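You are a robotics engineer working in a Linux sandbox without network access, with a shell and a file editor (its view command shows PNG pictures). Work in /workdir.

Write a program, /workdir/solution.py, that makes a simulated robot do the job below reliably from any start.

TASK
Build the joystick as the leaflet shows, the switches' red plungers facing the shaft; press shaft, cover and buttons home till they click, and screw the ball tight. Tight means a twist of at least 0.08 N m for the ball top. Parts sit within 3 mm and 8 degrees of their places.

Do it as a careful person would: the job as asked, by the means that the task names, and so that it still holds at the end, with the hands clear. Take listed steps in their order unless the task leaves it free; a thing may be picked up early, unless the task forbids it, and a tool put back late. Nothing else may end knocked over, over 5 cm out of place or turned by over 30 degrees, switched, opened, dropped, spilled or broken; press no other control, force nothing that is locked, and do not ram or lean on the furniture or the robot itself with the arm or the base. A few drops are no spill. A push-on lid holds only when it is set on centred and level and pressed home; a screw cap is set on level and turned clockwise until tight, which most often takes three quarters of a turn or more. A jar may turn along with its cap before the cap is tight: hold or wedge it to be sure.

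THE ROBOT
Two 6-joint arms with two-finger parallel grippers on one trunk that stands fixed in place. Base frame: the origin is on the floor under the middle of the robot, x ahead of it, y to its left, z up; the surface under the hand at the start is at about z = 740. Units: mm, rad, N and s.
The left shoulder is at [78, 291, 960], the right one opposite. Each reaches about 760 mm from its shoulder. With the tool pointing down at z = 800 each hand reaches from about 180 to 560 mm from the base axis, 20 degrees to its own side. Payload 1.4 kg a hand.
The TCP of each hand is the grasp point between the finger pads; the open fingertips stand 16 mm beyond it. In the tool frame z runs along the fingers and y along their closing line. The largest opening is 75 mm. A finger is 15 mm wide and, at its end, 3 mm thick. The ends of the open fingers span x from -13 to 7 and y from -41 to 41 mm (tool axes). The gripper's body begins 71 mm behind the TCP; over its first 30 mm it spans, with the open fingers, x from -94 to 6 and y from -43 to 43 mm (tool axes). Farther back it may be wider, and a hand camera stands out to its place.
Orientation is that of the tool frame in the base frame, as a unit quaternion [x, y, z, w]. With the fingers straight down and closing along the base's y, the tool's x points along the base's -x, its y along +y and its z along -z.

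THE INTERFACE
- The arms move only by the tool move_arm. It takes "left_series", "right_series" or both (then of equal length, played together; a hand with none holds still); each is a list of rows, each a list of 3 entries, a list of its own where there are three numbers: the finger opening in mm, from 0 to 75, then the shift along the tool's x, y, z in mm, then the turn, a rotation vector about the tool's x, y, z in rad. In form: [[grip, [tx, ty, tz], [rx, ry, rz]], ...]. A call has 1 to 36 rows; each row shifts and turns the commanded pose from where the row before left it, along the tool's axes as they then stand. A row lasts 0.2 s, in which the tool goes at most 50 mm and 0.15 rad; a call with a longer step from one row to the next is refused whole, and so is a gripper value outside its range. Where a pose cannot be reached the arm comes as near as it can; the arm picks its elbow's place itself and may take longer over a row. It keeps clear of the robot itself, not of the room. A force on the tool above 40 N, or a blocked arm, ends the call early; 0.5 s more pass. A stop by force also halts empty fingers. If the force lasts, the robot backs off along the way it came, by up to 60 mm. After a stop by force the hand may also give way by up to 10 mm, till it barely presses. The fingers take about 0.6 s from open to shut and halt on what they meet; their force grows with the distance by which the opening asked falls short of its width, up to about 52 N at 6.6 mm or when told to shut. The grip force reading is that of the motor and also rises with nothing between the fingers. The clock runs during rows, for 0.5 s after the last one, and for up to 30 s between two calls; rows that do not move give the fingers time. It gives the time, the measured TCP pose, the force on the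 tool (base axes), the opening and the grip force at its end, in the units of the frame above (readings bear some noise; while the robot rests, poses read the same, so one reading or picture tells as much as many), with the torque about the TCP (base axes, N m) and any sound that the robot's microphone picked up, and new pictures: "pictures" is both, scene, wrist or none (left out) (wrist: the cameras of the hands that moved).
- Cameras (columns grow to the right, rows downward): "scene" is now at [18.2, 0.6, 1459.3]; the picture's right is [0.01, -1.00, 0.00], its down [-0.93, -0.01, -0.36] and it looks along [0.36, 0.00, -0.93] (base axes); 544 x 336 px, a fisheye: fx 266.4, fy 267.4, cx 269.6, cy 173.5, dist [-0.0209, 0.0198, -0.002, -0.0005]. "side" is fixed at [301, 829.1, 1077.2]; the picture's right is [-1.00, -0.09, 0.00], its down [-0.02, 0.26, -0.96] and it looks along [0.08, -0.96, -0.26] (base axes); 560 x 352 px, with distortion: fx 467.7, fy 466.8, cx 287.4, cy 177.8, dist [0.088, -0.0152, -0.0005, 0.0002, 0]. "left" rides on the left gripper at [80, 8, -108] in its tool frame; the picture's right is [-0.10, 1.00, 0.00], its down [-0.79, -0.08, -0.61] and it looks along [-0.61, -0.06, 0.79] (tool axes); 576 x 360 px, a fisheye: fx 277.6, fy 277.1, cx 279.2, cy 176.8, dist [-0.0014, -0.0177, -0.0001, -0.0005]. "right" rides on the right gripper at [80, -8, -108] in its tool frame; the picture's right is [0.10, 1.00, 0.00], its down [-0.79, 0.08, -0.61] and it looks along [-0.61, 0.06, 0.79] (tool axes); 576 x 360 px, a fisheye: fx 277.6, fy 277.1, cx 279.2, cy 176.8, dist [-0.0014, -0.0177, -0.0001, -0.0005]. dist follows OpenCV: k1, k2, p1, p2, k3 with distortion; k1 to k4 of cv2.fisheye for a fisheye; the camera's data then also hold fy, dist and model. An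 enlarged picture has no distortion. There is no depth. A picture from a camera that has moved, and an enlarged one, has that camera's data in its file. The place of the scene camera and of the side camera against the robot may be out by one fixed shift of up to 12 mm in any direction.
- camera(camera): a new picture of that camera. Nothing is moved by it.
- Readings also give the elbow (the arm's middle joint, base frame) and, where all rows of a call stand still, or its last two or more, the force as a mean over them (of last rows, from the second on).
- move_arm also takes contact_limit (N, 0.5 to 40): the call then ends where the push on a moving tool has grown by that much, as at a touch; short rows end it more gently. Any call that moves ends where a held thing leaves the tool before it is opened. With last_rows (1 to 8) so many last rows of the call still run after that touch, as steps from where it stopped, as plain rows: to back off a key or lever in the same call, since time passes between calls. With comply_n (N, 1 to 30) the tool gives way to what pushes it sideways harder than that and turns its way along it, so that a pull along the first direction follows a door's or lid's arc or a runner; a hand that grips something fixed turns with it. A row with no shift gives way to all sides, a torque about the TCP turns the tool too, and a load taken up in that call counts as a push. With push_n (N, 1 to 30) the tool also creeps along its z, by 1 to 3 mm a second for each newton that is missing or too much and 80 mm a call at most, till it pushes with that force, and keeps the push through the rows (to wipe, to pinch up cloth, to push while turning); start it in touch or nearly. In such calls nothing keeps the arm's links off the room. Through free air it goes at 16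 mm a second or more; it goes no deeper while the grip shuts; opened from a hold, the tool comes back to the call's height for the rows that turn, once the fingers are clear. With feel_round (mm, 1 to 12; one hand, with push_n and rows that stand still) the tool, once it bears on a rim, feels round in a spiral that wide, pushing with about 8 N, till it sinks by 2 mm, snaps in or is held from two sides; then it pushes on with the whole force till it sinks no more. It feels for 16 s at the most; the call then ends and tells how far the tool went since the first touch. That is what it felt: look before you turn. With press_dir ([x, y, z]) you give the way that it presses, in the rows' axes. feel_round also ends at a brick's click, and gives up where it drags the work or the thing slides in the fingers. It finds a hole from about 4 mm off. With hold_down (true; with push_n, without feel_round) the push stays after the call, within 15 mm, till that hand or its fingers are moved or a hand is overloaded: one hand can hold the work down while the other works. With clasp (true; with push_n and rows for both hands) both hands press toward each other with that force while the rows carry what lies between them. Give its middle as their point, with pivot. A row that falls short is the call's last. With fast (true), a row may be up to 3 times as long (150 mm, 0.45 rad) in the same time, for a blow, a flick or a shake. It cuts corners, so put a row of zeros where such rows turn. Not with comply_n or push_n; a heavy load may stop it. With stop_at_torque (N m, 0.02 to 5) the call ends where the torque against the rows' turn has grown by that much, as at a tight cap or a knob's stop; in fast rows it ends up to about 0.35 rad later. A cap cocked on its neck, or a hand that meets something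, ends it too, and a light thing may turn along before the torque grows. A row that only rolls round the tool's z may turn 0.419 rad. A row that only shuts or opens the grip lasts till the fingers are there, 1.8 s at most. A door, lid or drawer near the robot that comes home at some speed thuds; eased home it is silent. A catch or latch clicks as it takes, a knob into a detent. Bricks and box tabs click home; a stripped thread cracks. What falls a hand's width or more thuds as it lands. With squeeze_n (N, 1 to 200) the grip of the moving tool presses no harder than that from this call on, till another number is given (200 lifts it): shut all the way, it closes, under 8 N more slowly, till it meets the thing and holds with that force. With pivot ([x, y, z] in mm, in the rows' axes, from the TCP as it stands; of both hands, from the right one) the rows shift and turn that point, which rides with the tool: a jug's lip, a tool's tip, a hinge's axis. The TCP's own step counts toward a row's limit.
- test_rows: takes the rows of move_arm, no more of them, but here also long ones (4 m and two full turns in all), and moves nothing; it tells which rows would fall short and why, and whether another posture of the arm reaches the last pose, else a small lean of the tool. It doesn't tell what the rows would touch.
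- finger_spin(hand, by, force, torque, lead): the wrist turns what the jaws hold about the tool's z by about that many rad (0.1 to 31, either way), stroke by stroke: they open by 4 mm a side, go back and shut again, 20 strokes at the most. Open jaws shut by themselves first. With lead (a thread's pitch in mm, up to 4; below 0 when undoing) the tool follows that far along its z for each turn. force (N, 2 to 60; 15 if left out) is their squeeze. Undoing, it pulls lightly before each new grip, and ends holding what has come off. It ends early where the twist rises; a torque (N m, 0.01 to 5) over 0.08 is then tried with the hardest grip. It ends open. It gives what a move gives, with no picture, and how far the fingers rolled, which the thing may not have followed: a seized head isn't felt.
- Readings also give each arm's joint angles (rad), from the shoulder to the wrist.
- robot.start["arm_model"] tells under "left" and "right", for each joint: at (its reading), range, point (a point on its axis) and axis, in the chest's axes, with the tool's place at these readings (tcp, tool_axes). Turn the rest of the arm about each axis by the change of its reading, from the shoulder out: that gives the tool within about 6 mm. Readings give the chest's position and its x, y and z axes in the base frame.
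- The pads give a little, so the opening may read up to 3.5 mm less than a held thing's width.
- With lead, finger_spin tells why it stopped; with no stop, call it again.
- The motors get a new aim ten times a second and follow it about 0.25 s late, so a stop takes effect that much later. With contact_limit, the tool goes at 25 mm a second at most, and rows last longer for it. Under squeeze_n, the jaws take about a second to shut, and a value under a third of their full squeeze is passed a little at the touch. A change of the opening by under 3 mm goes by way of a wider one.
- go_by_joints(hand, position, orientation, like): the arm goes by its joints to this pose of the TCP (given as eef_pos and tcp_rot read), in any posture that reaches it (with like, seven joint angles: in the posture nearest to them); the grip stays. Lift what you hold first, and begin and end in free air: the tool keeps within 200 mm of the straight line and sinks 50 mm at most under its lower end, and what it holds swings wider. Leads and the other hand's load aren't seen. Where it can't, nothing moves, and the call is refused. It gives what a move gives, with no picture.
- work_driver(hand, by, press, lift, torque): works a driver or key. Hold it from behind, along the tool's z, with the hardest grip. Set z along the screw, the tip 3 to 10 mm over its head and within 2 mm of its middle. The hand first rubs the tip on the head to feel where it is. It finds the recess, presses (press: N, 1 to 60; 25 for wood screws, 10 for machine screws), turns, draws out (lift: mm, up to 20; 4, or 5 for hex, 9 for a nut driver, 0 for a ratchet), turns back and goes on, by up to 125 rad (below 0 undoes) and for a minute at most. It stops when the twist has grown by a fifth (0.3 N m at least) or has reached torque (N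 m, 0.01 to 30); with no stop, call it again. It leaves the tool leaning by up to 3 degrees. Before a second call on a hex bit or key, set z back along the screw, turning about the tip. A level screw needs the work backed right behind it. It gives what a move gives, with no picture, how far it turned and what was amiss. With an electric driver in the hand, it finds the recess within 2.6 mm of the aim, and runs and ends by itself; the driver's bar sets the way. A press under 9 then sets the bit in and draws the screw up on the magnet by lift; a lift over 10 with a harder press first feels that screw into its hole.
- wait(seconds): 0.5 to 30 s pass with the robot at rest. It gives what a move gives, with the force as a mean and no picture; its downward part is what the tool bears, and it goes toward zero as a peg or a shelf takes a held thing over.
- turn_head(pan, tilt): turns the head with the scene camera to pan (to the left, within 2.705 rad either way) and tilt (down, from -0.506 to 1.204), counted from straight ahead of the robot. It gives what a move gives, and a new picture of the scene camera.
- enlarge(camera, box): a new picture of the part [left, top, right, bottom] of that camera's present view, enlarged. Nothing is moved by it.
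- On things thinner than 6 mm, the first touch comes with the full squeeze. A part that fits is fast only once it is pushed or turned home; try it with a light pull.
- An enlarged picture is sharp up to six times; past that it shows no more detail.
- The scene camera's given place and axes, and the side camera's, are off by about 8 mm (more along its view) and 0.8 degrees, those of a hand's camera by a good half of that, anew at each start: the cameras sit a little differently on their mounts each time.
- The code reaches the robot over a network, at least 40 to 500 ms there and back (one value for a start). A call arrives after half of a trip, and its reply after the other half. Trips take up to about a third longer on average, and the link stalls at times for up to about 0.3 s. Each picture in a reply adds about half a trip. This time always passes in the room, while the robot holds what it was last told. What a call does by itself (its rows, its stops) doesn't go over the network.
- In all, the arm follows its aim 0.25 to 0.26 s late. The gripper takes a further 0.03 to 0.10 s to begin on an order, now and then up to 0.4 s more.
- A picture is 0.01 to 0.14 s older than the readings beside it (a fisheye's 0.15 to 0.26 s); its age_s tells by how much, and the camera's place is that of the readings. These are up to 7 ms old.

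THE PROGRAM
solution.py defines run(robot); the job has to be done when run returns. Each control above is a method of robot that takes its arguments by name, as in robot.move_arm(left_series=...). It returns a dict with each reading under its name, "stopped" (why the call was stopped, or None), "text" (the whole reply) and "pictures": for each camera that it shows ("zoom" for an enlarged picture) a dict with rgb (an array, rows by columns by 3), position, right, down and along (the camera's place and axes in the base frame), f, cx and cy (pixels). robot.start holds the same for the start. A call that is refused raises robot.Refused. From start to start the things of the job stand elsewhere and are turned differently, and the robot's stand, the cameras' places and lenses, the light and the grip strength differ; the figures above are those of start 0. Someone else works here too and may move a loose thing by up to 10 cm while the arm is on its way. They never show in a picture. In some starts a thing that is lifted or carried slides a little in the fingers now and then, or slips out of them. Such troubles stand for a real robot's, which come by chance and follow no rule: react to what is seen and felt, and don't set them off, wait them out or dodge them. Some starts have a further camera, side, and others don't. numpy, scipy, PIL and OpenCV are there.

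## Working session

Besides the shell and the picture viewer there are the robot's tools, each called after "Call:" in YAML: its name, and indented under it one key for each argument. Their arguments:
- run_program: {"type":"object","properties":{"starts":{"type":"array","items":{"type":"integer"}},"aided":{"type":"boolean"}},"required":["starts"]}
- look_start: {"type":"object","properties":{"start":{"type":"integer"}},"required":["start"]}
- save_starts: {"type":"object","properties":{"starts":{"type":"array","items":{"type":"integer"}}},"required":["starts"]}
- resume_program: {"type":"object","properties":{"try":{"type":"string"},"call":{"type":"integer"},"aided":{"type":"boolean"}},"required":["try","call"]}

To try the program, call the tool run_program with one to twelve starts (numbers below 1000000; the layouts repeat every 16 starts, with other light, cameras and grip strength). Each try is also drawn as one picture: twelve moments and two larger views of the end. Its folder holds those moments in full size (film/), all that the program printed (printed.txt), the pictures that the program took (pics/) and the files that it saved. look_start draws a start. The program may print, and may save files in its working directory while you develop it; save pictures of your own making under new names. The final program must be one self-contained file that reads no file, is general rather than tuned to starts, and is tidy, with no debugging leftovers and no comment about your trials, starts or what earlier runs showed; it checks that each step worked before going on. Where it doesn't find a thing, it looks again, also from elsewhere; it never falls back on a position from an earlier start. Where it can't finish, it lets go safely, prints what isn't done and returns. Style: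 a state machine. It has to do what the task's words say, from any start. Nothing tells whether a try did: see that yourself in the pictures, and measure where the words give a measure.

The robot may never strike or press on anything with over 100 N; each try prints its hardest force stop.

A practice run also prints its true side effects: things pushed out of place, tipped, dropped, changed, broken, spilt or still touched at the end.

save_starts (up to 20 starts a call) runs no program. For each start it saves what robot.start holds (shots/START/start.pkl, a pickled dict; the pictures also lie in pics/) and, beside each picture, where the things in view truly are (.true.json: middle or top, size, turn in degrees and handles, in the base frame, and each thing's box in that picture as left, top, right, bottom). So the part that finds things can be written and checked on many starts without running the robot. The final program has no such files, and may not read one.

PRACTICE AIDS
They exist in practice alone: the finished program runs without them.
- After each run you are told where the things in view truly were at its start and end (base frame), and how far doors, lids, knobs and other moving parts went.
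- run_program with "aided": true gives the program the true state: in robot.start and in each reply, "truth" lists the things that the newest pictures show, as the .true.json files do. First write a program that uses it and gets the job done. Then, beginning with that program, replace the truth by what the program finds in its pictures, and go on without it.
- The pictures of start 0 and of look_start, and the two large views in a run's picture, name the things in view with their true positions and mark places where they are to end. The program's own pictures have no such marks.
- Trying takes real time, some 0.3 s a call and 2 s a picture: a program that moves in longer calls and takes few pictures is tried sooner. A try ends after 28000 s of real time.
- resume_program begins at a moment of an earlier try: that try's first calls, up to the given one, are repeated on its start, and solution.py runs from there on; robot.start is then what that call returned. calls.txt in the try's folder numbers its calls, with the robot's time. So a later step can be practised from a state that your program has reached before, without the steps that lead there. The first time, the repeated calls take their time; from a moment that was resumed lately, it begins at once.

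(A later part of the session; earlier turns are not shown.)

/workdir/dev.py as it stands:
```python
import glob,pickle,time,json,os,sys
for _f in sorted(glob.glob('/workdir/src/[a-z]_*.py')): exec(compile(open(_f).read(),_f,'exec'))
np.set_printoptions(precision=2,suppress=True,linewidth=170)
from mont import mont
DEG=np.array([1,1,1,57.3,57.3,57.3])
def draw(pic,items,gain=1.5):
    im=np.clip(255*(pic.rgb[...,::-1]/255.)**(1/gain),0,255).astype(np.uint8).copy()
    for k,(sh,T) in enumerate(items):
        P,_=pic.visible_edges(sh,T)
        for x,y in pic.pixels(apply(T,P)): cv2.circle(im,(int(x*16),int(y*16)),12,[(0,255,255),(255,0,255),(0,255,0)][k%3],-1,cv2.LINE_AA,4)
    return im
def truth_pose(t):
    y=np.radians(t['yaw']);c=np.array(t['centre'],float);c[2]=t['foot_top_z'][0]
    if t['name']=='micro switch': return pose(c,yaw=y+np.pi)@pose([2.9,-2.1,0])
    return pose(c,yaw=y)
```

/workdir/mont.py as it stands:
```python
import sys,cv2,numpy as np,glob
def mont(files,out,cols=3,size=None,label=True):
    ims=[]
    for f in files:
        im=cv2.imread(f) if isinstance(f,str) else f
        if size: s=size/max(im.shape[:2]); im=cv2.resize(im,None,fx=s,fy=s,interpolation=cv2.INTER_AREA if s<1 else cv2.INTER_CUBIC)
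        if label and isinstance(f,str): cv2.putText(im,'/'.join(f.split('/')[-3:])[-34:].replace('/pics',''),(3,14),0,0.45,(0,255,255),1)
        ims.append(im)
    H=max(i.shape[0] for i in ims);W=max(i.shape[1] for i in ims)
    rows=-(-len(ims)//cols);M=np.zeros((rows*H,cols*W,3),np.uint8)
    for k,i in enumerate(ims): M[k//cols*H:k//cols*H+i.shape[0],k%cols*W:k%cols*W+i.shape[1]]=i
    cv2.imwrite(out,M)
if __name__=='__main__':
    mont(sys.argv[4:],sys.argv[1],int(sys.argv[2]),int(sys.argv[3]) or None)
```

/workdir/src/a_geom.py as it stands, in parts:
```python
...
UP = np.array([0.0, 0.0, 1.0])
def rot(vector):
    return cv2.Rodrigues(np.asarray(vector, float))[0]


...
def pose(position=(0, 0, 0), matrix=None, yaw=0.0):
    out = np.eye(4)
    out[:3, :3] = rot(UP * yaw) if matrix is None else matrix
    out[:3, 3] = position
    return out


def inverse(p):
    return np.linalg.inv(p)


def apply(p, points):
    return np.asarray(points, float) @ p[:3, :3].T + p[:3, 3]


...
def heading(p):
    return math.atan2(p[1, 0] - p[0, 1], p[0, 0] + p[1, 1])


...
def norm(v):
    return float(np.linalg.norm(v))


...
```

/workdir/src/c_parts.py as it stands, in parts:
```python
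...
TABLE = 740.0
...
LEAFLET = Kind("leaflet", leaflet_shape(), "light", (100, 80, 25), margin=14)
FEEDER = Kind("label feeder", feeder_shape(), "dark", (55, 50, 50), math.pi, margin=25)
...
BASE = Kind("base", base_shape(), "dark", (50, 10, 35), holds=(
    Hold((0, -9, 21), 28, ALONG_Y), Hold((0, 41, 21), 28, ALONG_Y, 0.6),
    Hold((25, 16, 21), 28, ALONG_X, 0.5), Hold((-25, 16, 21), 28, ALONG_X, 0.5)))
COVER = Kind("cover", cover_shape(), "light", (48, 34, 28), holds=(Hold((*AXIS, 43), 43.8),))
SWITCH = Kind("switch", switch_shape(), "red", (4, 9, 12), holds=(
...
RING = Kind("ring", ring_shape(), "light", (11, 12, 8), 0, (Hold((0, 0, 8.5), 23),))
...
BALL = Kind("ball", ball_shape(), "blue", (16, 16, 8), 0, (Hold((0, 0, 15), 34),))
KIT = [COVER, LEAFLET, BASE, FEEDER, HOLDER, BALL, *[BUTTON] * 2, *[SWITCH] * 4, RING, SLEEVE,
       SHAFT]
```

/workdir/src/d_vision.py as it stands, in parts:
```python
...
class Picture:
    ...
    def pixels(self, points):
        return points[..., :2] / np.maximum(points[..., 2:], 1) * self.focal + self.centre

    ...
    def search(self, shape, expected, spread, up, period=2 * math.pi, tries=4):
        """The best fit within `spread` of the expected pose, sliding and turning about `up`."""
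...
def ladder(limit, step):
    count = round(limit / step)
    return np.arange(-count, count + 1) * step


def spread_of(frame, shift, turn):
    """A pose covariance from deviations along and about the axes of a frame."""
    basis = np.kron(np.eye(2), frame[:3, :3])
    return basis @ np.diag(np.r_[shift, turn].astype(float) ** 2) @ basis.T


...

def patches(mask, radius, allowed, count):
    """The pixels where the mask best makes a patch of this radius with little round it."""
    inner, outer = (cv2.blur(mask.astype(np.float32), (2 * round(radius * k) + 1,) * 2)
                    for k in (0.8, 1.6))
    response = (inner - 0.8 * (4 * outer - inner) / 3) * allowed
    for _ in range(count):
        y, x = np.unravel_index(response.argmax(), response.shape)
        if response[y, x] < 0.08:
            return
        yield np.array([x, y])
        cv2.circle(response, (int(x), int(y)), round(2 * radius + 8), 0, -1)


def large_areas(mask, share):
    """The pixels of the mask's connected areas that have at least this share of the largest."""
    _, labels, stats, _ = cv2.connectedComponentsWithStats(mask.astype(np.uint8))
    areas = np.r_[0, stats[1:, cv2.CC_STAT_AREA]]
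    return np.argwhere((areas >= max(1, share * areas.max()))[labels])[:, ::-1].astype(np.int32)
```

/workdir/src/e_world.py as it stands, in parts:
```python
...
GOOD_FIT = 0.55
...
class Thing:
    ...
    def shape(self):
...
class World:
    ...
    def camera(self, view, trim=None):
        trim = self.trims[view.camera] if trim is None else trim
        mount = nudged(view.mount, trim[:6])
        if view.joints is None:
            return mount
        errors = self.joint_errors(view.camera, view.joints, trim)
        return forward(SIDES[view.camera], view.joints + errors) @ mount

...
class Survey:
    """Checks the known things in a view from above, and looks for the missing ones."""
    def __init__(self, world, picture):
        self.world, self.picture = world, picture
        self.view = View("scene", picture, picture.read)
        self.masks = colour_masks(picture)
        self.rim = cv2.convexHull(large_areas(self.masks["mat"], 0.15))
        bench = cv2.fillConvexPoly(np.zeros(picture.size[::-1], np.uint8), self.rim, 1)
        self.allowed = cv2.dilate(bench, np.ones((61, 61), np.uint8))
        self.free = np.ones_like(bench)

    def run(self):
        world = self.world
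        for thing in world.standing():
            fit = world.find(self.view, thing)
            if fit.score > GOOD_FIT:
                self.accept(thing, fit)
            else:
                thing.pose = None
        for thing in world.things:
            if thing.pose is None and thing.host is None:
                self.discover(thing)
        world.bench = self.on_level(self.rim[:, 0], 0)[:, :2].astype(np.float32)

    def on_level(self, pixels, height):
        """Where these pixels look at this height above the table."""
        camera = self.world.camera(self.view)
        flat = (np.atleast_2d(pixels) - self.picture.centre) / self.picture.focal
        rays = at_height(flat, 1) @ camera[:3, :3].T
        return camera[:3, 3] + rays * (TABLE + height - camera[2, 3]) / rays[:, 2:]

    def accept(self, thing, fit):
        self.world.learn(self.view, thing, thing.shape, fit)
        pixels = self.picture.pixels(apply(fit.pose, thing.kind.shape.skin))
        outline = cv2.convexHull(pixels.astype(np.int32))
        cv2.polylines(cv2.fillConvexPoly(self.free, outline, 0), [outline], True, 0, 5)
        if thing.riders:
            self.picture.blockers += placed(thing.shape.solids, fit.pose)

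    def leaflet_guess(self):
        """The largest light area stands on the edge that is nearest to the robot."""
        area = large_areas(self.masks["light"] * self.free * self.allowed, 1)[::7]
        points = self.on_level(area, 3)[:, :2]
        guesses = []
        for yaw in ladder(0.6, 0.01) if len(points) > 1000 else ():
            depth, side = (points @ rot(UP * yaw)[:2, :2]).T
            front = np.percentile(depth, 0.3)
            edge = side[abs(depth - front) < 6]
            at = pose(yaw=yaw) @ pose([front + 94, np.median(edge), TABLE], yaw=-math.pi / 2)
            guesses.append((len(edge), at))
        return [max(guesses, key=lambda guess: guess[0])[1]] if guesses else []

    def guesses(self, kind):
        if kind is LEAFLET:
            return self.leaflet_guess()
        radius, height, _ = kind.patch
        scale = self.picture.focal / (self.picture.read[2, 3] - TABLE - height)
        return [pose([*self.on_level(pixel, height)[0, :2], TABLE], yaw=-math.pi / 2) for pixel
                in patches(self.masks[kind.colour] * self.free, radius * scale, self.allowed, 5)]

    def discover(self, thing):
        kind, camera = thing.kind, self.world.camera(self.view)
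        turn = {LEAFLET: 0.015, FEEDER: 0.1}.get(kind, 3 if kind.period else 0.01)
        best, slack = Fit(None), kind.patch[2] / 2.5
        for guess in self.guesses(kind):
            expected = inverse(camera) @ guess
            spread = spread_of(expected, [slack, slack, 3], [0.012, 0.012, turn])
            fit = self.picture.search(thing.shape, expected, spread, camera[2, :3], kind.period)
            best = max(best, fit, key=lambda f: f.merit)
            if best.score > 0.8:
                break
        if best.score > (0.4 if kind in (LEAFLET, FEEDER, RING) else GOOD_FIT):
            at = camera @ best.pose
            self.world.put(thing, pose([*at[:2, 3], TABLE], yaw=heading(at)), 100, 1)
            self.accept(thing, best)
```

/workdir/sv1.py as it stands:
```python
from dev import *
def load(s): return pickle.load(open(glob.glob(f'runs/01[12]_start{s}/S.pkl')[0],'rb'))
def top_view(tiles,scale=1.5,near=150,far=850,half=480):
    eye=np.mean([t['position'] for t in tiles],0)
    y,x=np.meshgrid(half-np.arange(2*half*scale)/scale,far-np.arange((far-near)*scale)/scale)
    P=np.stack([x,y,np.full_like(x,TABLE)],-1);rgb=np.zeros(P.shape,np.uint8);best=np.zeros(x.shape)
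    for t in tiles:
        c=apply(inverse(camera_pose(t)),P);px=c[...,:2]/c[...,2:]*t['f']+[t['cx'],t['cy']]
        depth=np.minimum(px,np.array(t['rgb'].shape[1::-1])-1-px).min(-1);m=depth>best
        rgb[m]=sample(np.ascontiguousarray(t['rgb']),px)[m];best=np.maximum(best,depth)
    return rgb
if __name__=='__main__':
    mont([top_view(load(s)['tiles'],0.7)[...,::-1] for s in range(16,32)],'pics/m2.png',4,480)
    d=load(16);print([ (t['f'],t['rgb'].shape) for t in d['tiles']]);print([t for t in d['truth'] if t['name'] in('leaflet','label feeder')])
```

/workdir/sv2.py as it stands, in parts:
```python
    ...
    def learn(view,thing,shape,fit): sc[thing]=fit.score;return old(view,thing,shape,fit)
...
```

View /workdir/pics/m2.png

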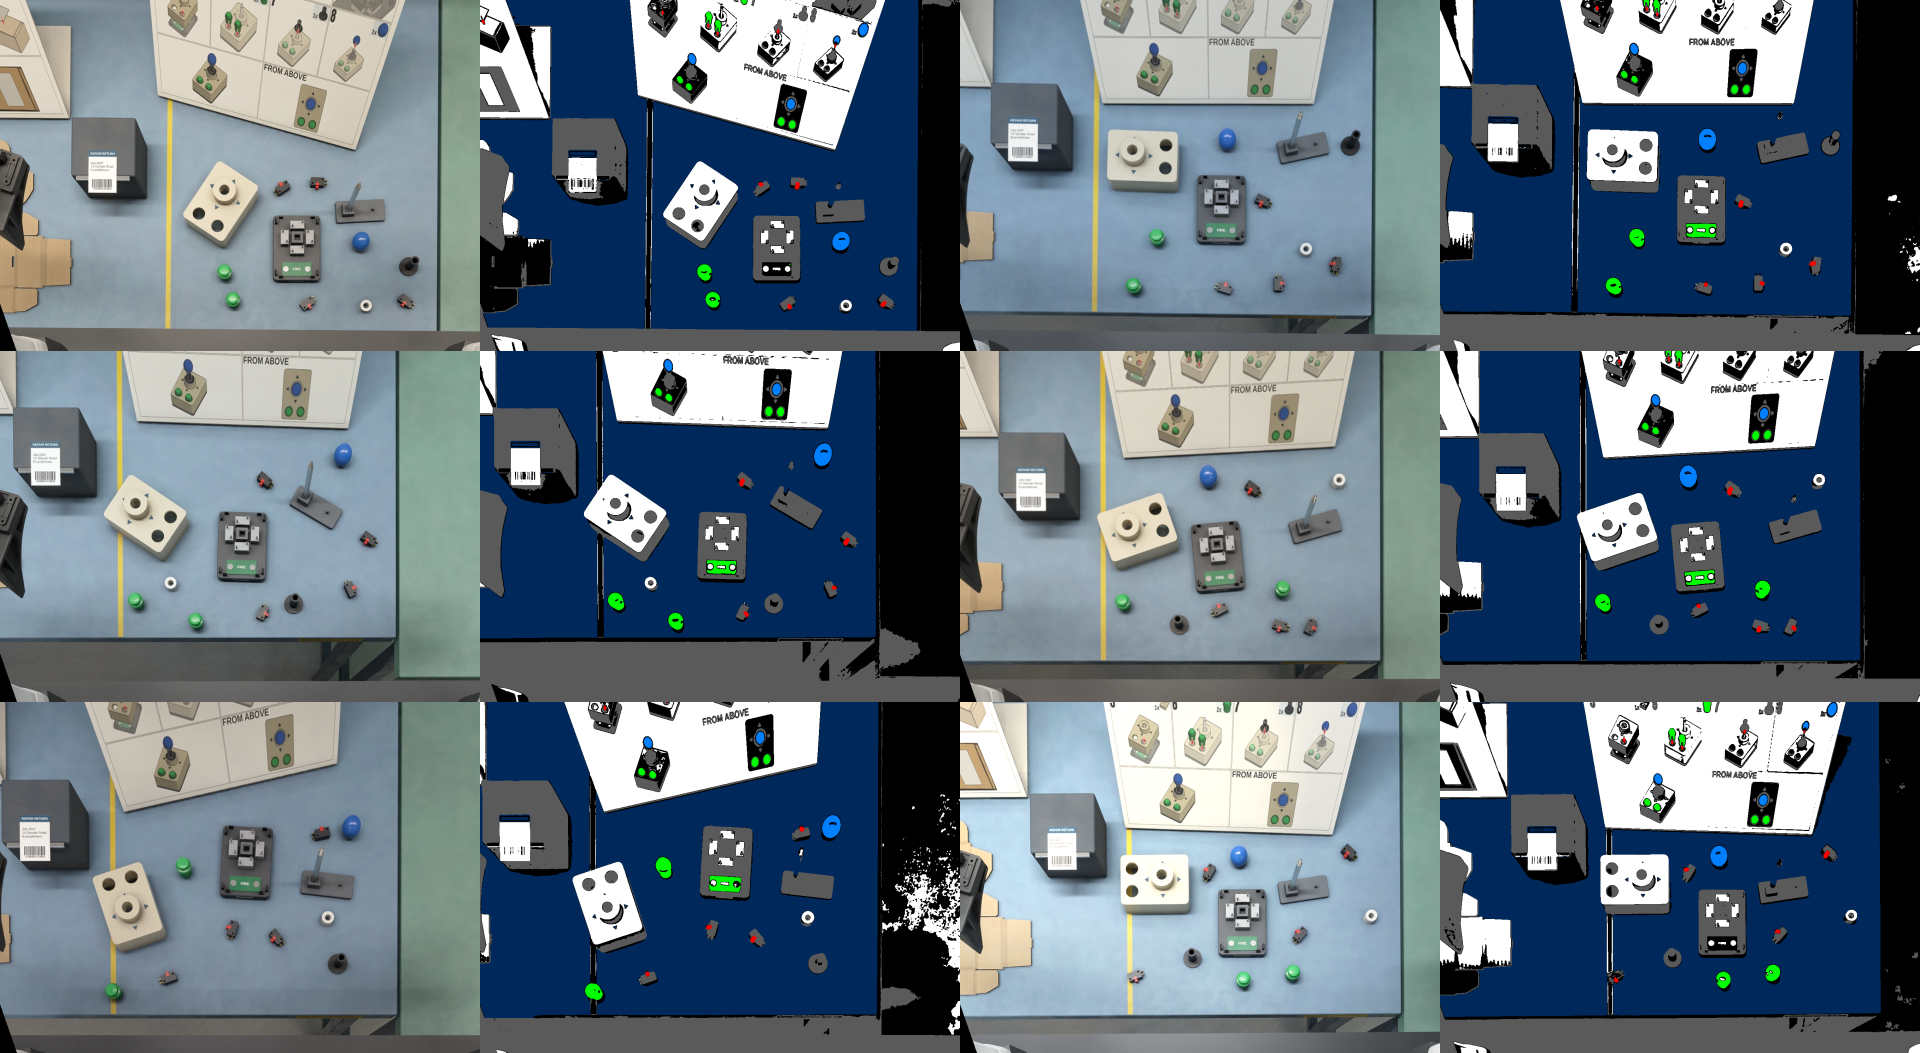

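```bash
cd /workdir && export OMP_NUM_THREADS=1 OPENBLAS_NUM_THREADS=1 && cat > sv4.py <<'E'
import sv1
from dev import *
ims=[]
for s in map(int,sys.argv[1:]):
    d=sv1.load(s);p=top_view(d['tiles']);w=World();S=Survey(w,p);kind=COVER
    T=[truth_pose(x) for x in d['truth'] if x['name']=='joystick cover'][0]
    print(s,T[:3,3],heading(T))
    cam=w.camera(S.view);slack=kind.patch[2]/2.5
    for g in S.guesses(kind)[:3]:
        e=inverse(cam)@g;sp=spread_of(e,[slack,slack,3],[.012,.012,3])
        f=p.search(kind.shape,e,sp,cam[2,:3],kind.period);at=cam@f.pose
        print('  ',g[:2,3],at[:3,3],round(heading(at),2),round(f.score,2),f.count)
        if norm(g[:2,3]-T[:2,3])<60:
            c=p.pixels(e[:3,3]).astype(int);ims.append(draw(p,[(kind.shape,f.pose)],1.1)[max(0,c[1]-170):c[1]+170,max(0,c[0]-170):c[0]+170])
mont(ims,'pics/m2.png',4,400)
E
python3 sv4.py 22 23 24 27
```

```text
22 [517. 131. 740.] -0.017453292519943295
   [ 661.36 -150.5 ] [ 678.43 -126.25  740.38] -0.06 0.25 687
   [662.04 191.37] [682.42 163.41 740.11] 2.78 0.19 669
   [548.99 384.09] [532.56 367.02 737.96] 2.2 0.25 624
23 [501. 220. 740.] -0.5934119456780722
   [ 713.8  -139.61] [ 722.6  -113.98  739.94] 3.09 0.24 687
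   [725.38 201.57] [730.4  170.25 739.92] 3.14 0.18 687
   [601.44 417.45] [598.99 390.86 739.97] 0.02 0.26 666
24 [471. 155. 740.] 0.33161255787892263
   [ 675.68 -192.04] [ 704.81 -169.68  742.72] -0.08 0.22 687
   [657.97 147.78] [682.56 119.9  738.8 ] -2.59 0.17 665
   [552.42 367.75] [564.46 337.67 737.65] -0.18 0.24 669
27 [424. 240. 740.] 1.8849555921538759
   [ 736.95 -115.09] [767.52 -84.38 740.86] 0.06 0.2 679
   [553.76 437.2 ] [572.06 429.2  739.17] 3.09 0.25 643
   [660.   234.26] [688.77 215.57 742.25] -2.81 0.2 636Traceback (most recent call last):
  File "/workdir/sv4.py", line 15, in <module>
    mont(ims,'pics/m2.png',4,400)
    ~~~~^^^^^^^^^^^^^^^^^^^^^^^^^
  File "/workdir/mont.py", line 9, in mont
    H=max(i.shape[0] for i in ims);W=max(i.shape[1] for i in ims)
ValueError: max() iterable argument is empty
```

View /workdir/pics/m2.png

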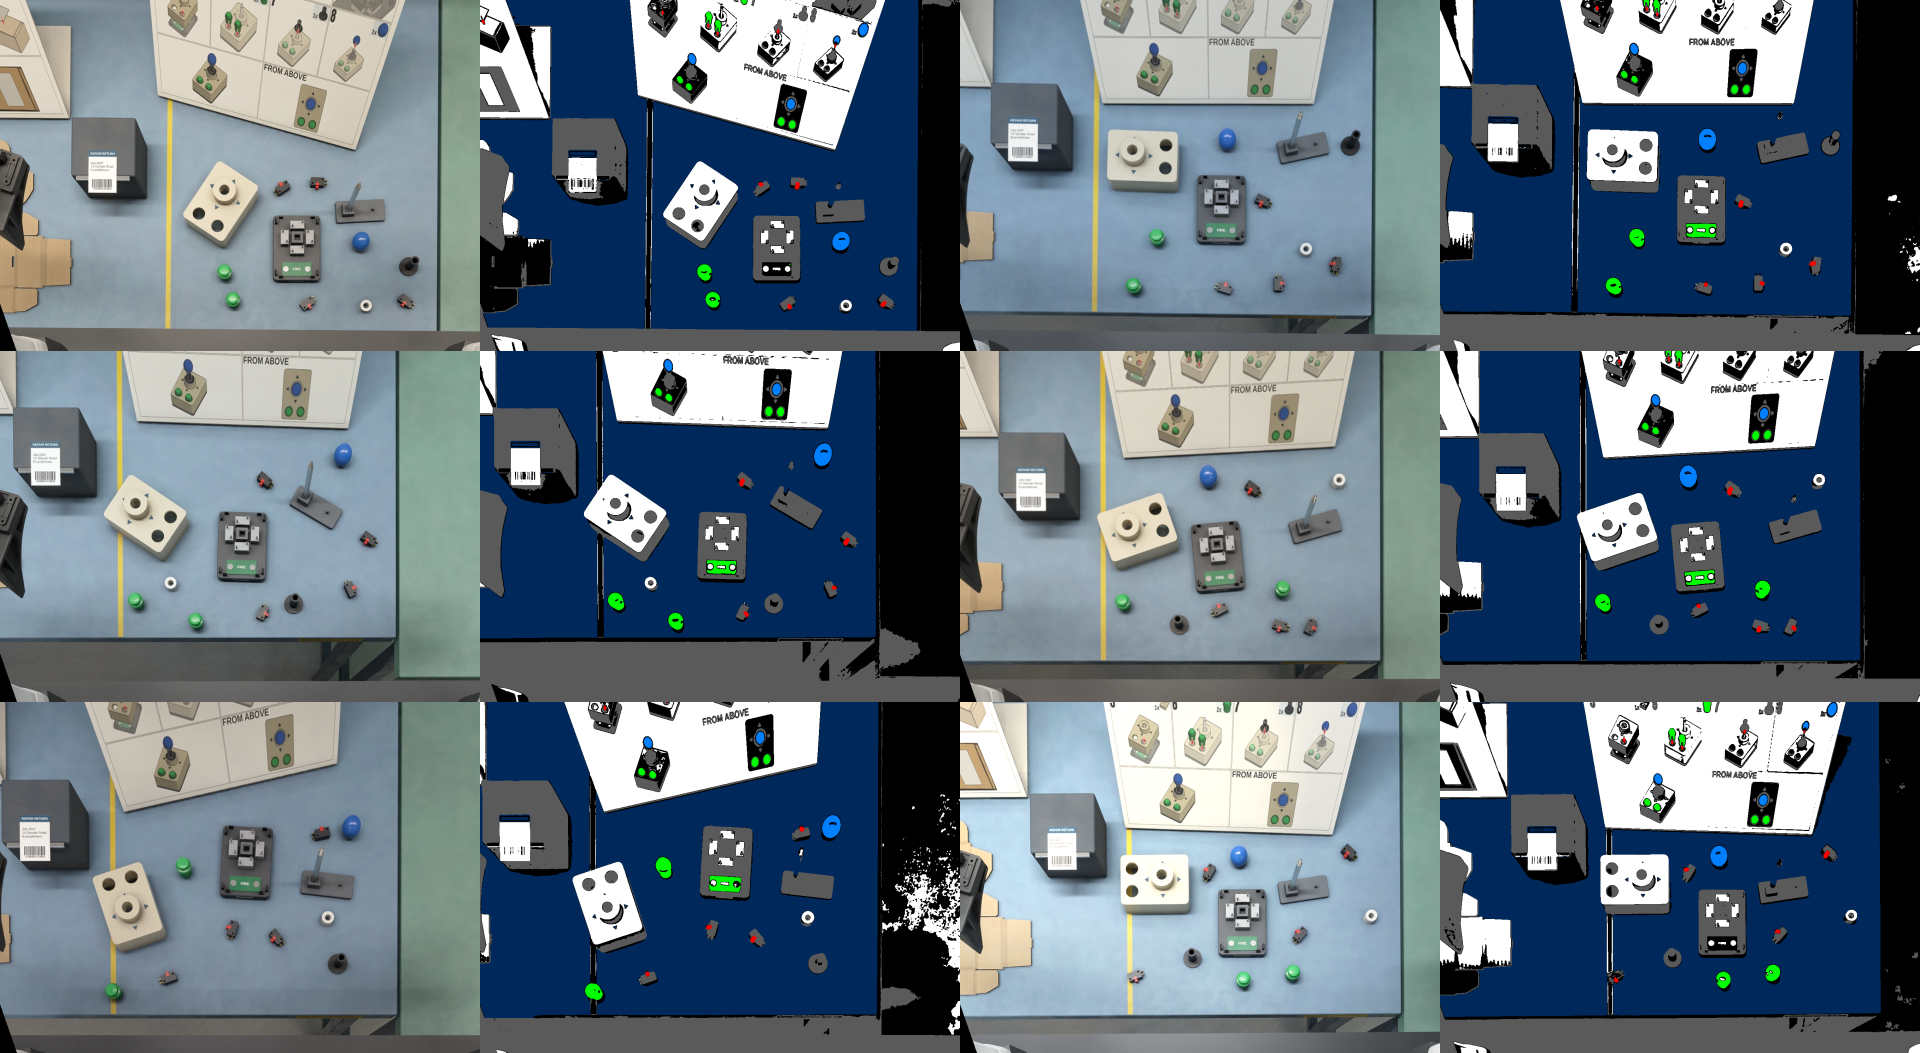

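```bash
cd /workdir && export OMP_NUM_THREADS=1 OPENBLAS_NUM_THREADS=1 && python3 - <<'E'
import re
def sub(f,a,b):
    s=open(f).read();assert a in s,(f,a);open(f,'w').write(s.replace(a,b))
sub('src/c_parts.py','KIT = [COVER, LEAFLET, BASE, FEEDER,','KIT = [LEAFLET, COVER, BASE, FEEDER,')
sub('src/d_vision.py','''def patches(mask, radius, allowed, count):
    """The pixels where the mask best makes a patch of this radius with little round it."""
    inner, outer = (cv2.blur(mask.astype(np.float32), (2 * round(radius * k) + 1,) * 2)
                    for k in (0.8, 1.6))
    response = (inner - 0.8 * (4 * outer - inner) / 3) * allowed
''','''def patches(mask, clutter, radius, allowed, count):
    """The pixels where the mask best makes a patch of this radius with little round it."""
    inner, outer, crowd = (cv2.blur(layer.astype(np.float32), (2 * round(half) + 1,) * 2)
                           for layer, half in ((mask, 0.8 * radius), (mask, 1.6 * radius),
                                               (clutter, 1.3 * radius + 25)))
    response = (inner - 0.8 * (4 * outer - inner) / 3) * (1 - 0.9 * crowd) * allowed
''')
sub('src/d_vision.py','response[y, x] < 0.08','response[y, x] < 0.05')
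sub('src/e_world.py','''        return [pose([*self.on_level(pixel, height)[0, :2], TABLE], yaw=-math.pi / 2) for pixel
                in patches(self.masks[kind.colour] * self.free, radius * scale, self.allowed, 5)]
''','''        pixels = patches(self.masks[kind.colour] * self.free, ~self.masks["mat"] * self.free,
                         radius * scale, self.allowed, 5)
        return [pose([*self.on_level(pixel, height)[0, :2], TABLE], yaw=-math.pi / 2)
                for pixel in pixels]
''')
sub('src/e_world.py','''        area = large_areas(self.masks["light"] * self.free * self.allowed, 1)[::7]
        points = self.on_level(area, 3)[:, :2]
        guesses = []
        for yaw in ladder(0.6, 0.01) if len(points) > 1000 else ():
            depth, side = (points @ rot(UP * yaw)[:2, :2]).T
            front = np.percentile(depth, 0.3)
            edge = side[abs(depth - front) < 6]
''','''        light = self.masks["light"] * self.free * self.allowed
        area = large_areas(light, 1)
        rim = area[np.roll(light, -4, 0)[area[:, 1], area[:, 0]] == 0]
        points = self.on_level(rim, 3)[:, :2]
        guesses = []
        for yaw in ladder(0.6, 0.01) if len(area) > 20000 else ():
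            depth, side = (points @ rot(UP * yaw)[:2, :2]).T
            front = 3 * np.bincount((depth / 3).round().clip(0).astype(int)).argmax()
            edge = side[abs(depth - front) < 3]
''')
sub('src/e_world.py','''        if best.score > (0.4 if kind in (LEAFLET, FEEDER, RING) else GOOD_FIT):
''','''        if best.score > {LEAFLET: 0.1, FEEDER: 0.4, RING: 0.45}.get(kind, GOOD_FIT):
''')
E
(python3 sv2.py 16 17 18 19 20 21 22 23 > /tmp/a.txt 2>&1 &  python3 sv2.py 24 25 26 27 28 29 30 31 > /tmp/b.txt 2>&1; wait); cat /tmp/a.txt /tmp/b.txt
```

```text
16 18s lea 0.91 cov 0.96 bas 0.81 lab 0.62 hol 0.95 bal 1.00 but 0.91 but 0.78 swi 0.90 swi 0.92 swi 0.94 swi 0.85 rin 0.76 sle 0.93
17 12s lea 0.95 cov 0.93 bas 0.84 lab 0.46(!651,0) hol 0.90 bal 1.00 but 0.94 but 0.89 swi 0.87 swi 0.90 swi 0.90 swi 0.96 rin 0.76 sle 0.89
18 20s lea 0.86 cov 0.93 NO-base lab 0.61 hol 0.89 bal 0.94 but 0.75 but 0.70 swi 0.96 swi 0.91 swi 0.88 swi 0.79 rin 0.69 sle 0.91
19 13s lea 0.87 cov 0.83 bas 0.87 lab 0.49 hol 0.93 bal 0.90 but 0.85 but 0.83 swi 0.92 swi 0.90 swi 0.95 swi 0.90 rin 0.57 sle 0.87
20 11s lea 0.89 cov 0.88 bas 0.91 lab 0.54 hol 0.90 bal 0.93 but 0.79 but 0.74 swi 0.86 swi 0.96 swi 0.89 swi 0.80 rin 0.64 sle 0.89
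21 10s lea 0.90 cov 0.96 bas 0.86 lab 0.54 hol 0.94 bal 0.98 but 0.84 but 0.80 swi 0.89 swi 0.91 swi 0.82 swi 0.94 rin 0.71 sle 0.91
22 11s lea 0.95 cov 0.85 bas 0.90 lab 0.52 hol 0.93 bal 0.91 but 0.91 but 0.70 swi 0.95 swi 0.88 swi 0.85 swi 0.93 rin 0.67 sle 0.88
23 15s lea 0.91 cov 0.96 bas 0.92 lab 0.58 hol 0.92 bal 0.94 but 0.86 but 0.73 swi 0.91 swi 0.89 swi 0.98 swi 0.85 rin 0.56 sle 0.96
24 16s lea 0.94 cov 0.89 bas 0.89 lab 0.71 hol 0.94 bal 0.91 but 0.80 but 0.74 swi 0.86 swi 0.89 swi 0.95 swi 0.89 rin 0.79 sle 0.92
25 13s lea 0.92(!35,0) cov 0.95 bas 0.89 lab 0.70 hol 0.95 bal 0.99 but 0.79 but 0.74 swi 0.92 swi 0.94 swi 0.95 swi 0.91 rin 0.74 sle 0.91
26 13s lea 0.97 cov 0.93 bas 0.88 lab 0.59 hol 0.90 bal 0.98 but 0.77 but 0.77 swi 0.83 swi 0.94 swi 0.94 swi 0.87 rin 0.74 sle 0.91
27 15s lea 0.91 cov 0.65 bas 0.90 lab 0.54 hol 0.92 bal 0.95 but 0.83 but 0.85 swi 0.93 swi 0.94 swi 0.89 swi 0.86 rin 0.71 sle 0.90
28 13s lea 0.92 cov 0.56(!36,178) bas 0.89 lab 0.78 hol 0.92 bal 0.96 but 0.81 but 0.76 swi 0.93 swi 0.91 swi 0.96 swi 0.87 rin 0.75 sle 0.93
29 11s lea 0.77 cov 0.84 bas 0.87 lab 0.63 hol 0.93 bal 0.93 but 0.86 but 0.77 swi 0.91 swi 0.86 swi 0.93 swi 0.96 rin 0.83 sle 0.95
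30 16s lea 0.85 NO-cover bas 0.89 lab 0.51(!510,1) hol 0.91 bal 0.92 but 0.92 but 0.78 swi 0.90 swi 0.86 swi 0.79 swi 0.77 rin 0.68 sle 0.85
31 15s lea 0.87 cov 0.92 bas 0.89 lab 0.58 hol 0.90 bal 0.98 but 0.80 but 0.75 swi 0.90 swi 0.89 swi 0.91 swi 0.94 rin 0.59 sle 0.93
```

```bash
cd /workdir && python3 - <<'E'
import pickle
from mont import mont
a=pickle.load(open('/tmp/ims16.pkl','rb'));b=pickle.load(open('/tmp/ims24.pkl','rb'))
mont([a[2],b[4],b[6],b[3]],'pics/m2.png',2,760)
E
```

```text
(no output)
```

View /workdir/pics/m2.png

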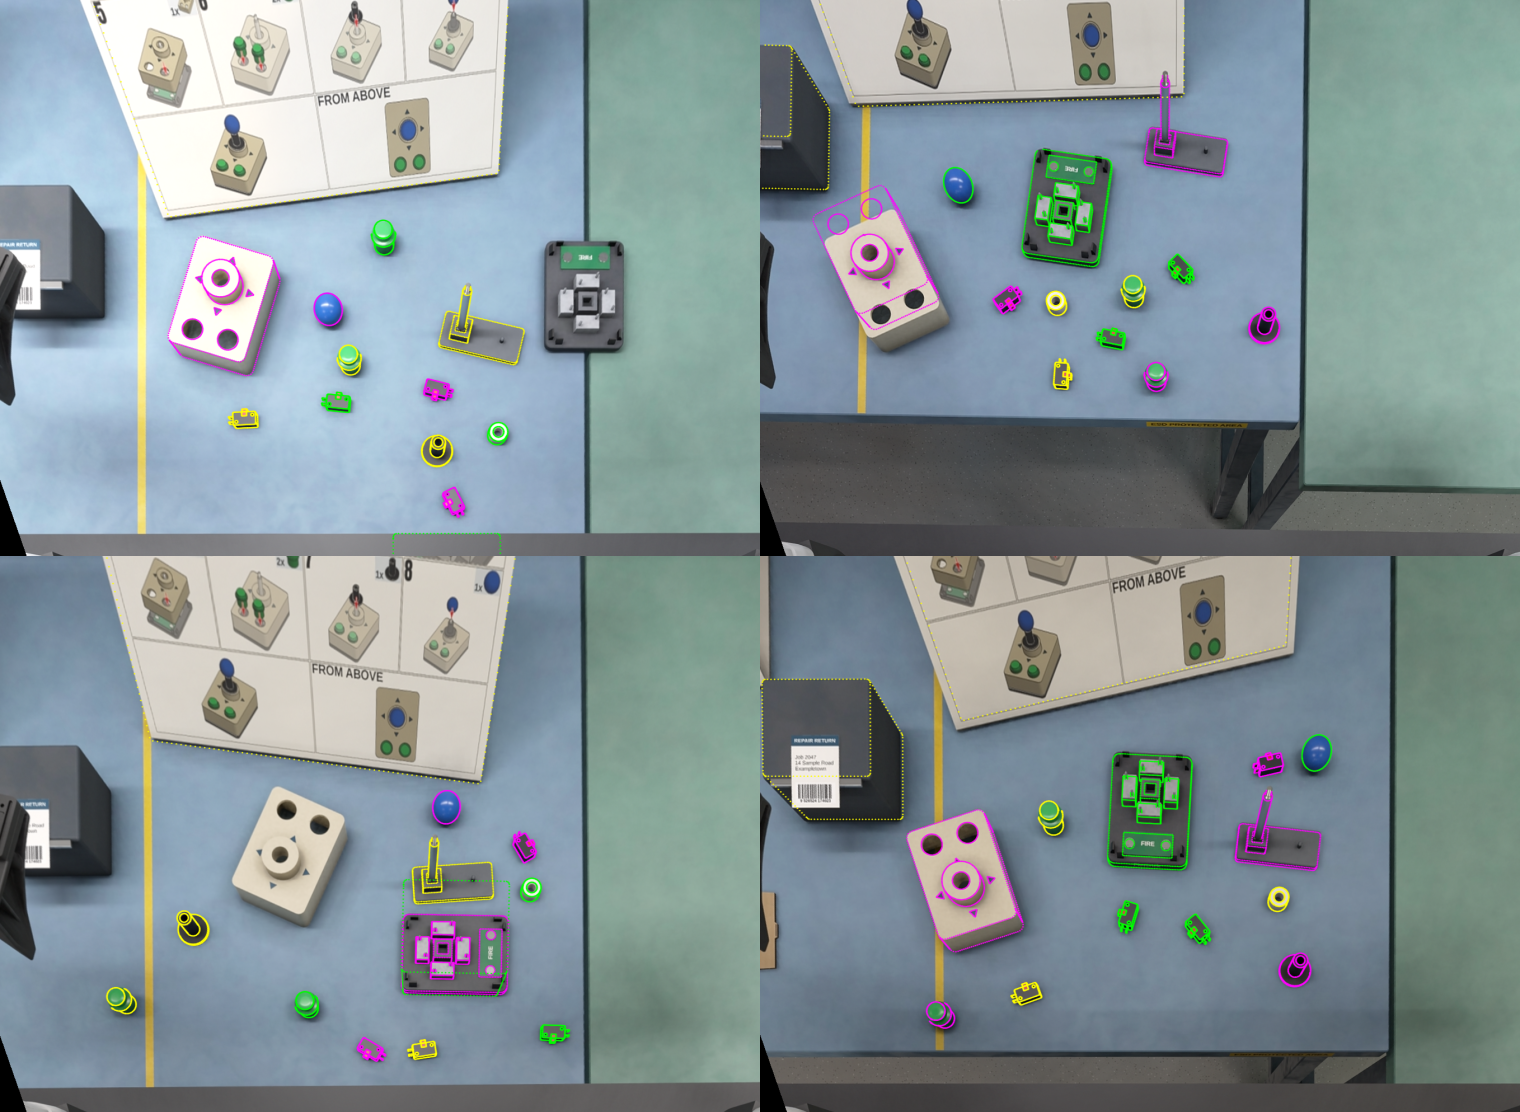

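```bash
cd /workdir && export OMP_NUM_THREADS=1 OPENBLAS_NUM_THREADS=1 && cat > ed.py <<'E'
def sub(f,a,b):
    f=f if '.' in f else [x for x in __import__('glob').glob('/workdir/src/*.py') if x.split('/')[-1][0]==f][0]
    s=open(f).read();assert s.count(a)==1,(f,s.count(a),a);open(f,'w').write(s.replace(a,b))
E
python3 - <<'E'
from ed import sub
sub('c','"light", (48, 34, 28)','"light", (66, 30, 25)')
sub('e','np.ones((61, 61), np.uint8)','np.ones((15, 161), np.uint8)')
sub('e','''        pixels = patches(self.masks[kind.colour] * self.free, ~self.masks["mat"] * self.free,
                         radius * scale, self.allowed, 5)
''','''        clutter = (self.masks["light"] | self.masks["dark"]) * self.free
        pixels = patches(self.masks[kind.colour] * self.free, clutter, radius * scale,
                         self.allowed, 6)
''')
sub('e','''    def accept(self, thing, fit):
        self.world.learn(self.view, thing, thing.shape, fit)
        pixels = self.picture.pixels(apply(fit.pose, thing.kind.shape.skin))
        outline = cv2.convexHull(pixels.astype(np.int32))
        cv2.polylines(cv2.fillConvexPoly(self.free, outline, 0), [outline], True, 0, 5)
''','''    def area(self, thing, fit):
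        pixels = self.picture.pixels(apply(fit.pose, thing.kind.shape.skin)).astype(np.int32)
        return cv2.fillConvexPoly(np.zeros_like(self.free), cv2.convexHull(pixels), 1)

    def is_new(self, thing, fit):
        """Whether the fit covers mostly what is neither mat nor a thing found before."""
        area = self.area(thing, fit)
        return (area * self.free * ~self.masks["mat"]).sum() > 0.45 * area.sum()

    def accept(self, thing, fit):
        self.world.learn(self.view, thing, thing.shape, fit)
        self.free[cv2.dilate(self.area(thing, fit), np.ones((5, 5), np.uint8)) > 0] = 0
''')
sub('e','''            fit = self.picture.search(thing.shape, expected, spread, camera[2, :3], kind.period)
            best = max(best, fit, key=lambda f: f.merit)
''','''            fit = self.picture.search(thing.shape, expected, spread, camera[2, :3], kind.period, 8)
            if fit.merit > best.merit and self.is_new(thing, fit):
                best = fit
''')
sub('e','''            if fit.score > GOOD_FIT:
                self.accept''','''            if fit.score > GOOD_FIT and self.is_new(thing, fit):
                self.accept''')
E
(python3 sv2.py 16 17 18 19 20 21 22 23 > /tmp/a.txt 2>&1 &  python3 sv2.py 24 25 26 27 28 29 30 31 > /tmp/b.txt 2>&1; wait); cat /tmp/a.txt /tmp/b.txt
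```

```text
16 16s lea 0.91 cov 0.95 bas 0.81 lab 0.55 hol 0.95 bal 1.00 but 0.91 but 0.72 swi 0.90 swi 0.93 swi 0.93 swi 0.84 rin 0.75 sle 0.93
17 14s lea 0.95 cov 0.94 bas 0.87 lab 0.66(!609,0) hol 0.90 bal 0.88 but 0.93 but 0.79 swi 0.86 swi 0.87 swi 0.90 swi 0.96 rin 0.78 sle 0.89
18 13s lea 0.89 cov 0.92 bas 0.85 lab 0.76 hol 0.88 bal 0.94 but 0.75 but 0.70 swi 0.96 swi 0.90 swi 0.89 swi 0.75 rin 0.69 sle 0.92
19 15s lea 0.96 cov 0.86 bas 0.88 lab 0.50 hol 0.93 bal 0.90 but 0.85 but 0.83 swi 0.90 swi 0.92 swi 0.95 swi 0.90 rin 0.57 sle 0.85
20 12s lea 0.90 cov 0.89 bas 0.91 lab 0.49 hol 0.90 bal 0.94 but 0.80 but 0.74 swi 0.86 swi 0.96 swi 0.80 swi 0.90 rin 0.64 sle 0.89
21 11s lea 0.91 cov 0.97 bas 0.85 lab 0.66 hol 0.94 bal 1.00 but 0.85 but 0.76 swi 0.89 swi 0.92 swi 0.83 swi 0.94 rin 0.70 sle 0.91
22 13s lea 0.95 cov 0.85 bas 0.91 lab 0.64 hol 0.93 bal 0.91 but 0.91 but 0.70 swi 0.88 swi 0.95 swi 0.85 swi 0.94 rin 0.67 sle 0.88
23 16s lea 0.96 cov 0.96 bas 0.92 lab 0.55 hol 0.92 bal 0.95 but 0.84 but 0.72 swi 0.90 swi 0.98 swi 0.85 swi 0.89 rin 0.56 sle 0.95
24 15s lea 0.94 cov 0.89 bas 0.89 lab 0.53 hol 0.94 bal 0.91 but 0.80 but 0.74 swi 0.86 swi 0.89 swi 0.95 swi 0.88 rin 0.78 sle 0.92
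25 12s lea 0.92(!35,0) cov 0.95 bas 0.89 lab 0.61 hol 0.95 bal 0.99 but 0.79 but 0.76 swi 0.92 swi 0.94 swi 0.94 swi 0.91 rin 0.74 sle 0.91
26 14s lea 0.98 cov 0.93 bas 0.87 lab 0.68 hol 0.89 bal 0.98 but 0.78 but 0.77 swi 0.83 swi 0.94 swi 0.94 swi 0.87 rin 0.74 sle 0.91
27 20s lea 0.96 cov 0.56 bas 0.90 lab 0.65 hol 0.88 bal 0.95 but 0.82 but 0.82 swi 0.88 swi 0.90 swi 0.92 swi 0.86 rin 0.74 sle 0.91
28 12s lea 0.93 cov 0.93 bas 0.87 lab 0.75 hol 0.92 bal 0.96 but 0.82 but 0.76 swi 0.92 swi 0.96 swi 0.91 swi 0.88 rin 0.75 sle 0.93
29 11s lea 0.78 cov 0.85 bas 0.88 lab 0.69 hol 0.93 bal 0.93 but 0.85 but 0.79 swi 0.95 swi 0.91 swi 0.86 swi 0.92 rin 0.83 sle 0.93
30 13s lea 0.85 cov 0.93 bas 0.89 lab 0.91(!367,19) hol 0.92 bal 0.95 but 0.92 but 0.78 swi 0.89 swi 0.86 swi 0.79 swi 0.77 rin 0.68 sle 0.85
31 12s lea 0.87 cov 0.92 bas 0.89 lab 0.58 hol 0.90 bal 0.98 but 0.77 but 0.75 swi 0.90 swi 0.89 swi 0.93 swi 0.94 rin 0.59 sle 0.93
```

```bash
cd /workdir && cat exp_arm.py; echo -----; sed -n '/^def run/,$p' solution.py; ls runs; tail -c 1500 runs/014*/printed.txt; grep -h -i "test_rows" -A1 runs/*/calls.txt | head -5; grep -h -i "fall short\|falls short" runs/*/printed.txt | head -5 | cut -c1-400
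```

```text
import pickle,time
np.set_printoptions(precision=2,suppress=True,linewidth=170)
BAND=np.array([6,16,11,8,11,8])*1e-3
class XArm:
    def __init__(s,robot,h):
        s.r=robot;s.h=h;s.side=SIDES[h];s.q=read_joints(h,robot.start);s.cmd=s.q.copy();s.g=75;s.last=robot.start;s.log=[]
    def play(s,qs,g=None,**kw):
        s.g=s.g if g is None else g
        rows=[];T=forward(s.side,s.cmd)
        for q in qs:
            N=forward(s.side,q);d=inverse(T)@N;rows.append([s.g,d[:3,3].tolist(),rotvec(d[:3,:3]).tolist()]);T=N
        r=s.r.move_arm(**{s.h+'_series':rows},**kw);s.cmd=np.array(qs[-1]);s.q=read_joints(s.h,r);s.last=r
        if r['stopped'] or 'out of reach' in r['text']: print(r['stopped'],[l for l in r['text'].split('\n') if 'reach' in l])
        s.log.append((np.array(qs),s.q.copy(),r[s.h+'_wrist_force'],r[s.h+'_torque']))
        return r
    def line(s,T,step=40):
        A=forward(s.side,s.cmd);d=difference(T,A);n=int(max(1,np.ceil(norm(d[:3])/step),np.ceil(norm(d[3:])/0.13)))
        return [joints_for(s.side,nudged(A,d*(i+1)/n)) for i in range(n)]
    def go(s,T,step=40,hold=1,**kw):
        qs=s.line(T,step);return s.play(qs+qs[-1:]*hold,**kw)
    def zoom(s,P,w):
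        R=forward(s.side,s.q);k=s.side
        C=R@pose([80,8*k,-108],np.array([[-0.1*k,0.995,0],[-0.786,-0.079*k,-0.612],[-0.609,-0.061*k,0.791]]).T)
        c=apply(inverse(C),P);r=np.hypot(*c[:2]);u,v=np.array([279,177])+277*c[:2]/r*np.arctan2(r,c[2])
        u=int(np.clip(u,w,575-w));v=int(np.clip(v,w,359-w))
        return s.r.enlarge(camera=s.h,box=[u-w,v-w,u+w,v+w])['pictures']['zoom']
def save(n,p): cv2.imwrite(n, p['rgb'][...,::-1])
-----
def run(robot):
    A={h:XArm(robot,h) for h in SIDES};rng=np.random.default_rng(0)
    a=A['right'];a.go(hand_down([290,-400,940],0.3),hold=2)
    a=A['left'];out={}
    for P,yaw,tilt in[([370,0,850],-0.7,0),([330,120,850],0.8,0),([430,20,850],-0.6,0.3)]:
        T=hand_down(P,yaw,tilt);a.go(T);q0=joints_for(1,T)
        down=joints_for(1,shifted(T,[0,0,-1]))-q0;sg=np.where(np.abs(down)>2e-4,np.sign(down),1);print(down*1000)
        for name,prof in[('fast',[1,1,0,0,0]),('ramp',[1,1,.66,.33,0,0,0]),('slow',[1,1,.7,.5,.35,.2,.1,0,0]),('dith',[1,1,-.9,-.8,.65,.6,-.5,-.45,.35,.3,-.2,0,0])]:
            bias=sg*BAND*(name!='dith');E=[]
            for i in range(6):
                q=q0+rng.normal(0,1.5e-3,6);amp=sg*BAND*3
                a.play([q+bias-amp*k for k in prof]);e=q-a.q;J=jacobian(1,q)[:3];E.append(J@e);bias=bias+e*(1 if i==0 else 0.5)
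            p=forward(1,a.q)[:3,3];c=a.cmd.copy();a.play([c+down*k+(sg*BAND*(np.abs(down)>2e-4) if name=='dith' else 0) for k in(1.5,3,4.5,4.5)]);d=forward(1,a.q)[:3,3]-p
            print(name,'first',E[0],'rms rest',np.sqrt((np.array(E[1:])**2).mean(0)),'bias',(bias*1000).round(0),'descent',d)
002_start3
003_start3
004_start0
005_start0
006_start0
007_start0
008_start5
009_start5
010_start15
010_start16
011_start16
011_start17
011_start18
011_start19
011_start20
011_start21
011_start22
011_start23
012_start24
012_start25
012_start26
012_start27
012_start28
012_start29
012_start30
012_start31
013_start24
014_start40
[ 0.    0.73  2.67 -3.4   0.    0.  ]
fast first [ 0.4  -1.21  3.23] rms rest [1.09 1.51 1.32] bias [ 6. 14. 12. -4.  6.  7.] descent [-0.92  0.82 -5.95]
ramp first [ 0.09 -1.04  3.32] rms rest [1.06 0.92 1.97] bias [ 6. 12. 11. -5.  8.  7.] descent [-0.47  1.31 -7.27]
slow first [ 0.9  -1.78  5.42] rms rest [1.56 0.63 2.05] bias [ 5. 16.  1. -1.  9.  6.] descent [-0.29  0.34 -7.21]
Traceback (most recent call last):
  File "solution.py", line 313, in run
    a.play([q+bias-amp*k for k in prof]);e=q-a.q;J=jacobian(1,q)[:3];E.append(J@e);bias=bias+e*(1 if i==0 else 0.5)
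    ~~~~~~^^^^^^^^^^^^^^^^^^^^^^^^^^^^^^
  File "solution.py", line 286, in play
    r=s.r.move_arm(**{s.h+'_series':rows},**kw);s.cmd=np.array(qs[-1]);s.q=read_joints(s.h,r);s.last=r
Refused: row 3 steps farther than a row can; nothing moved
```

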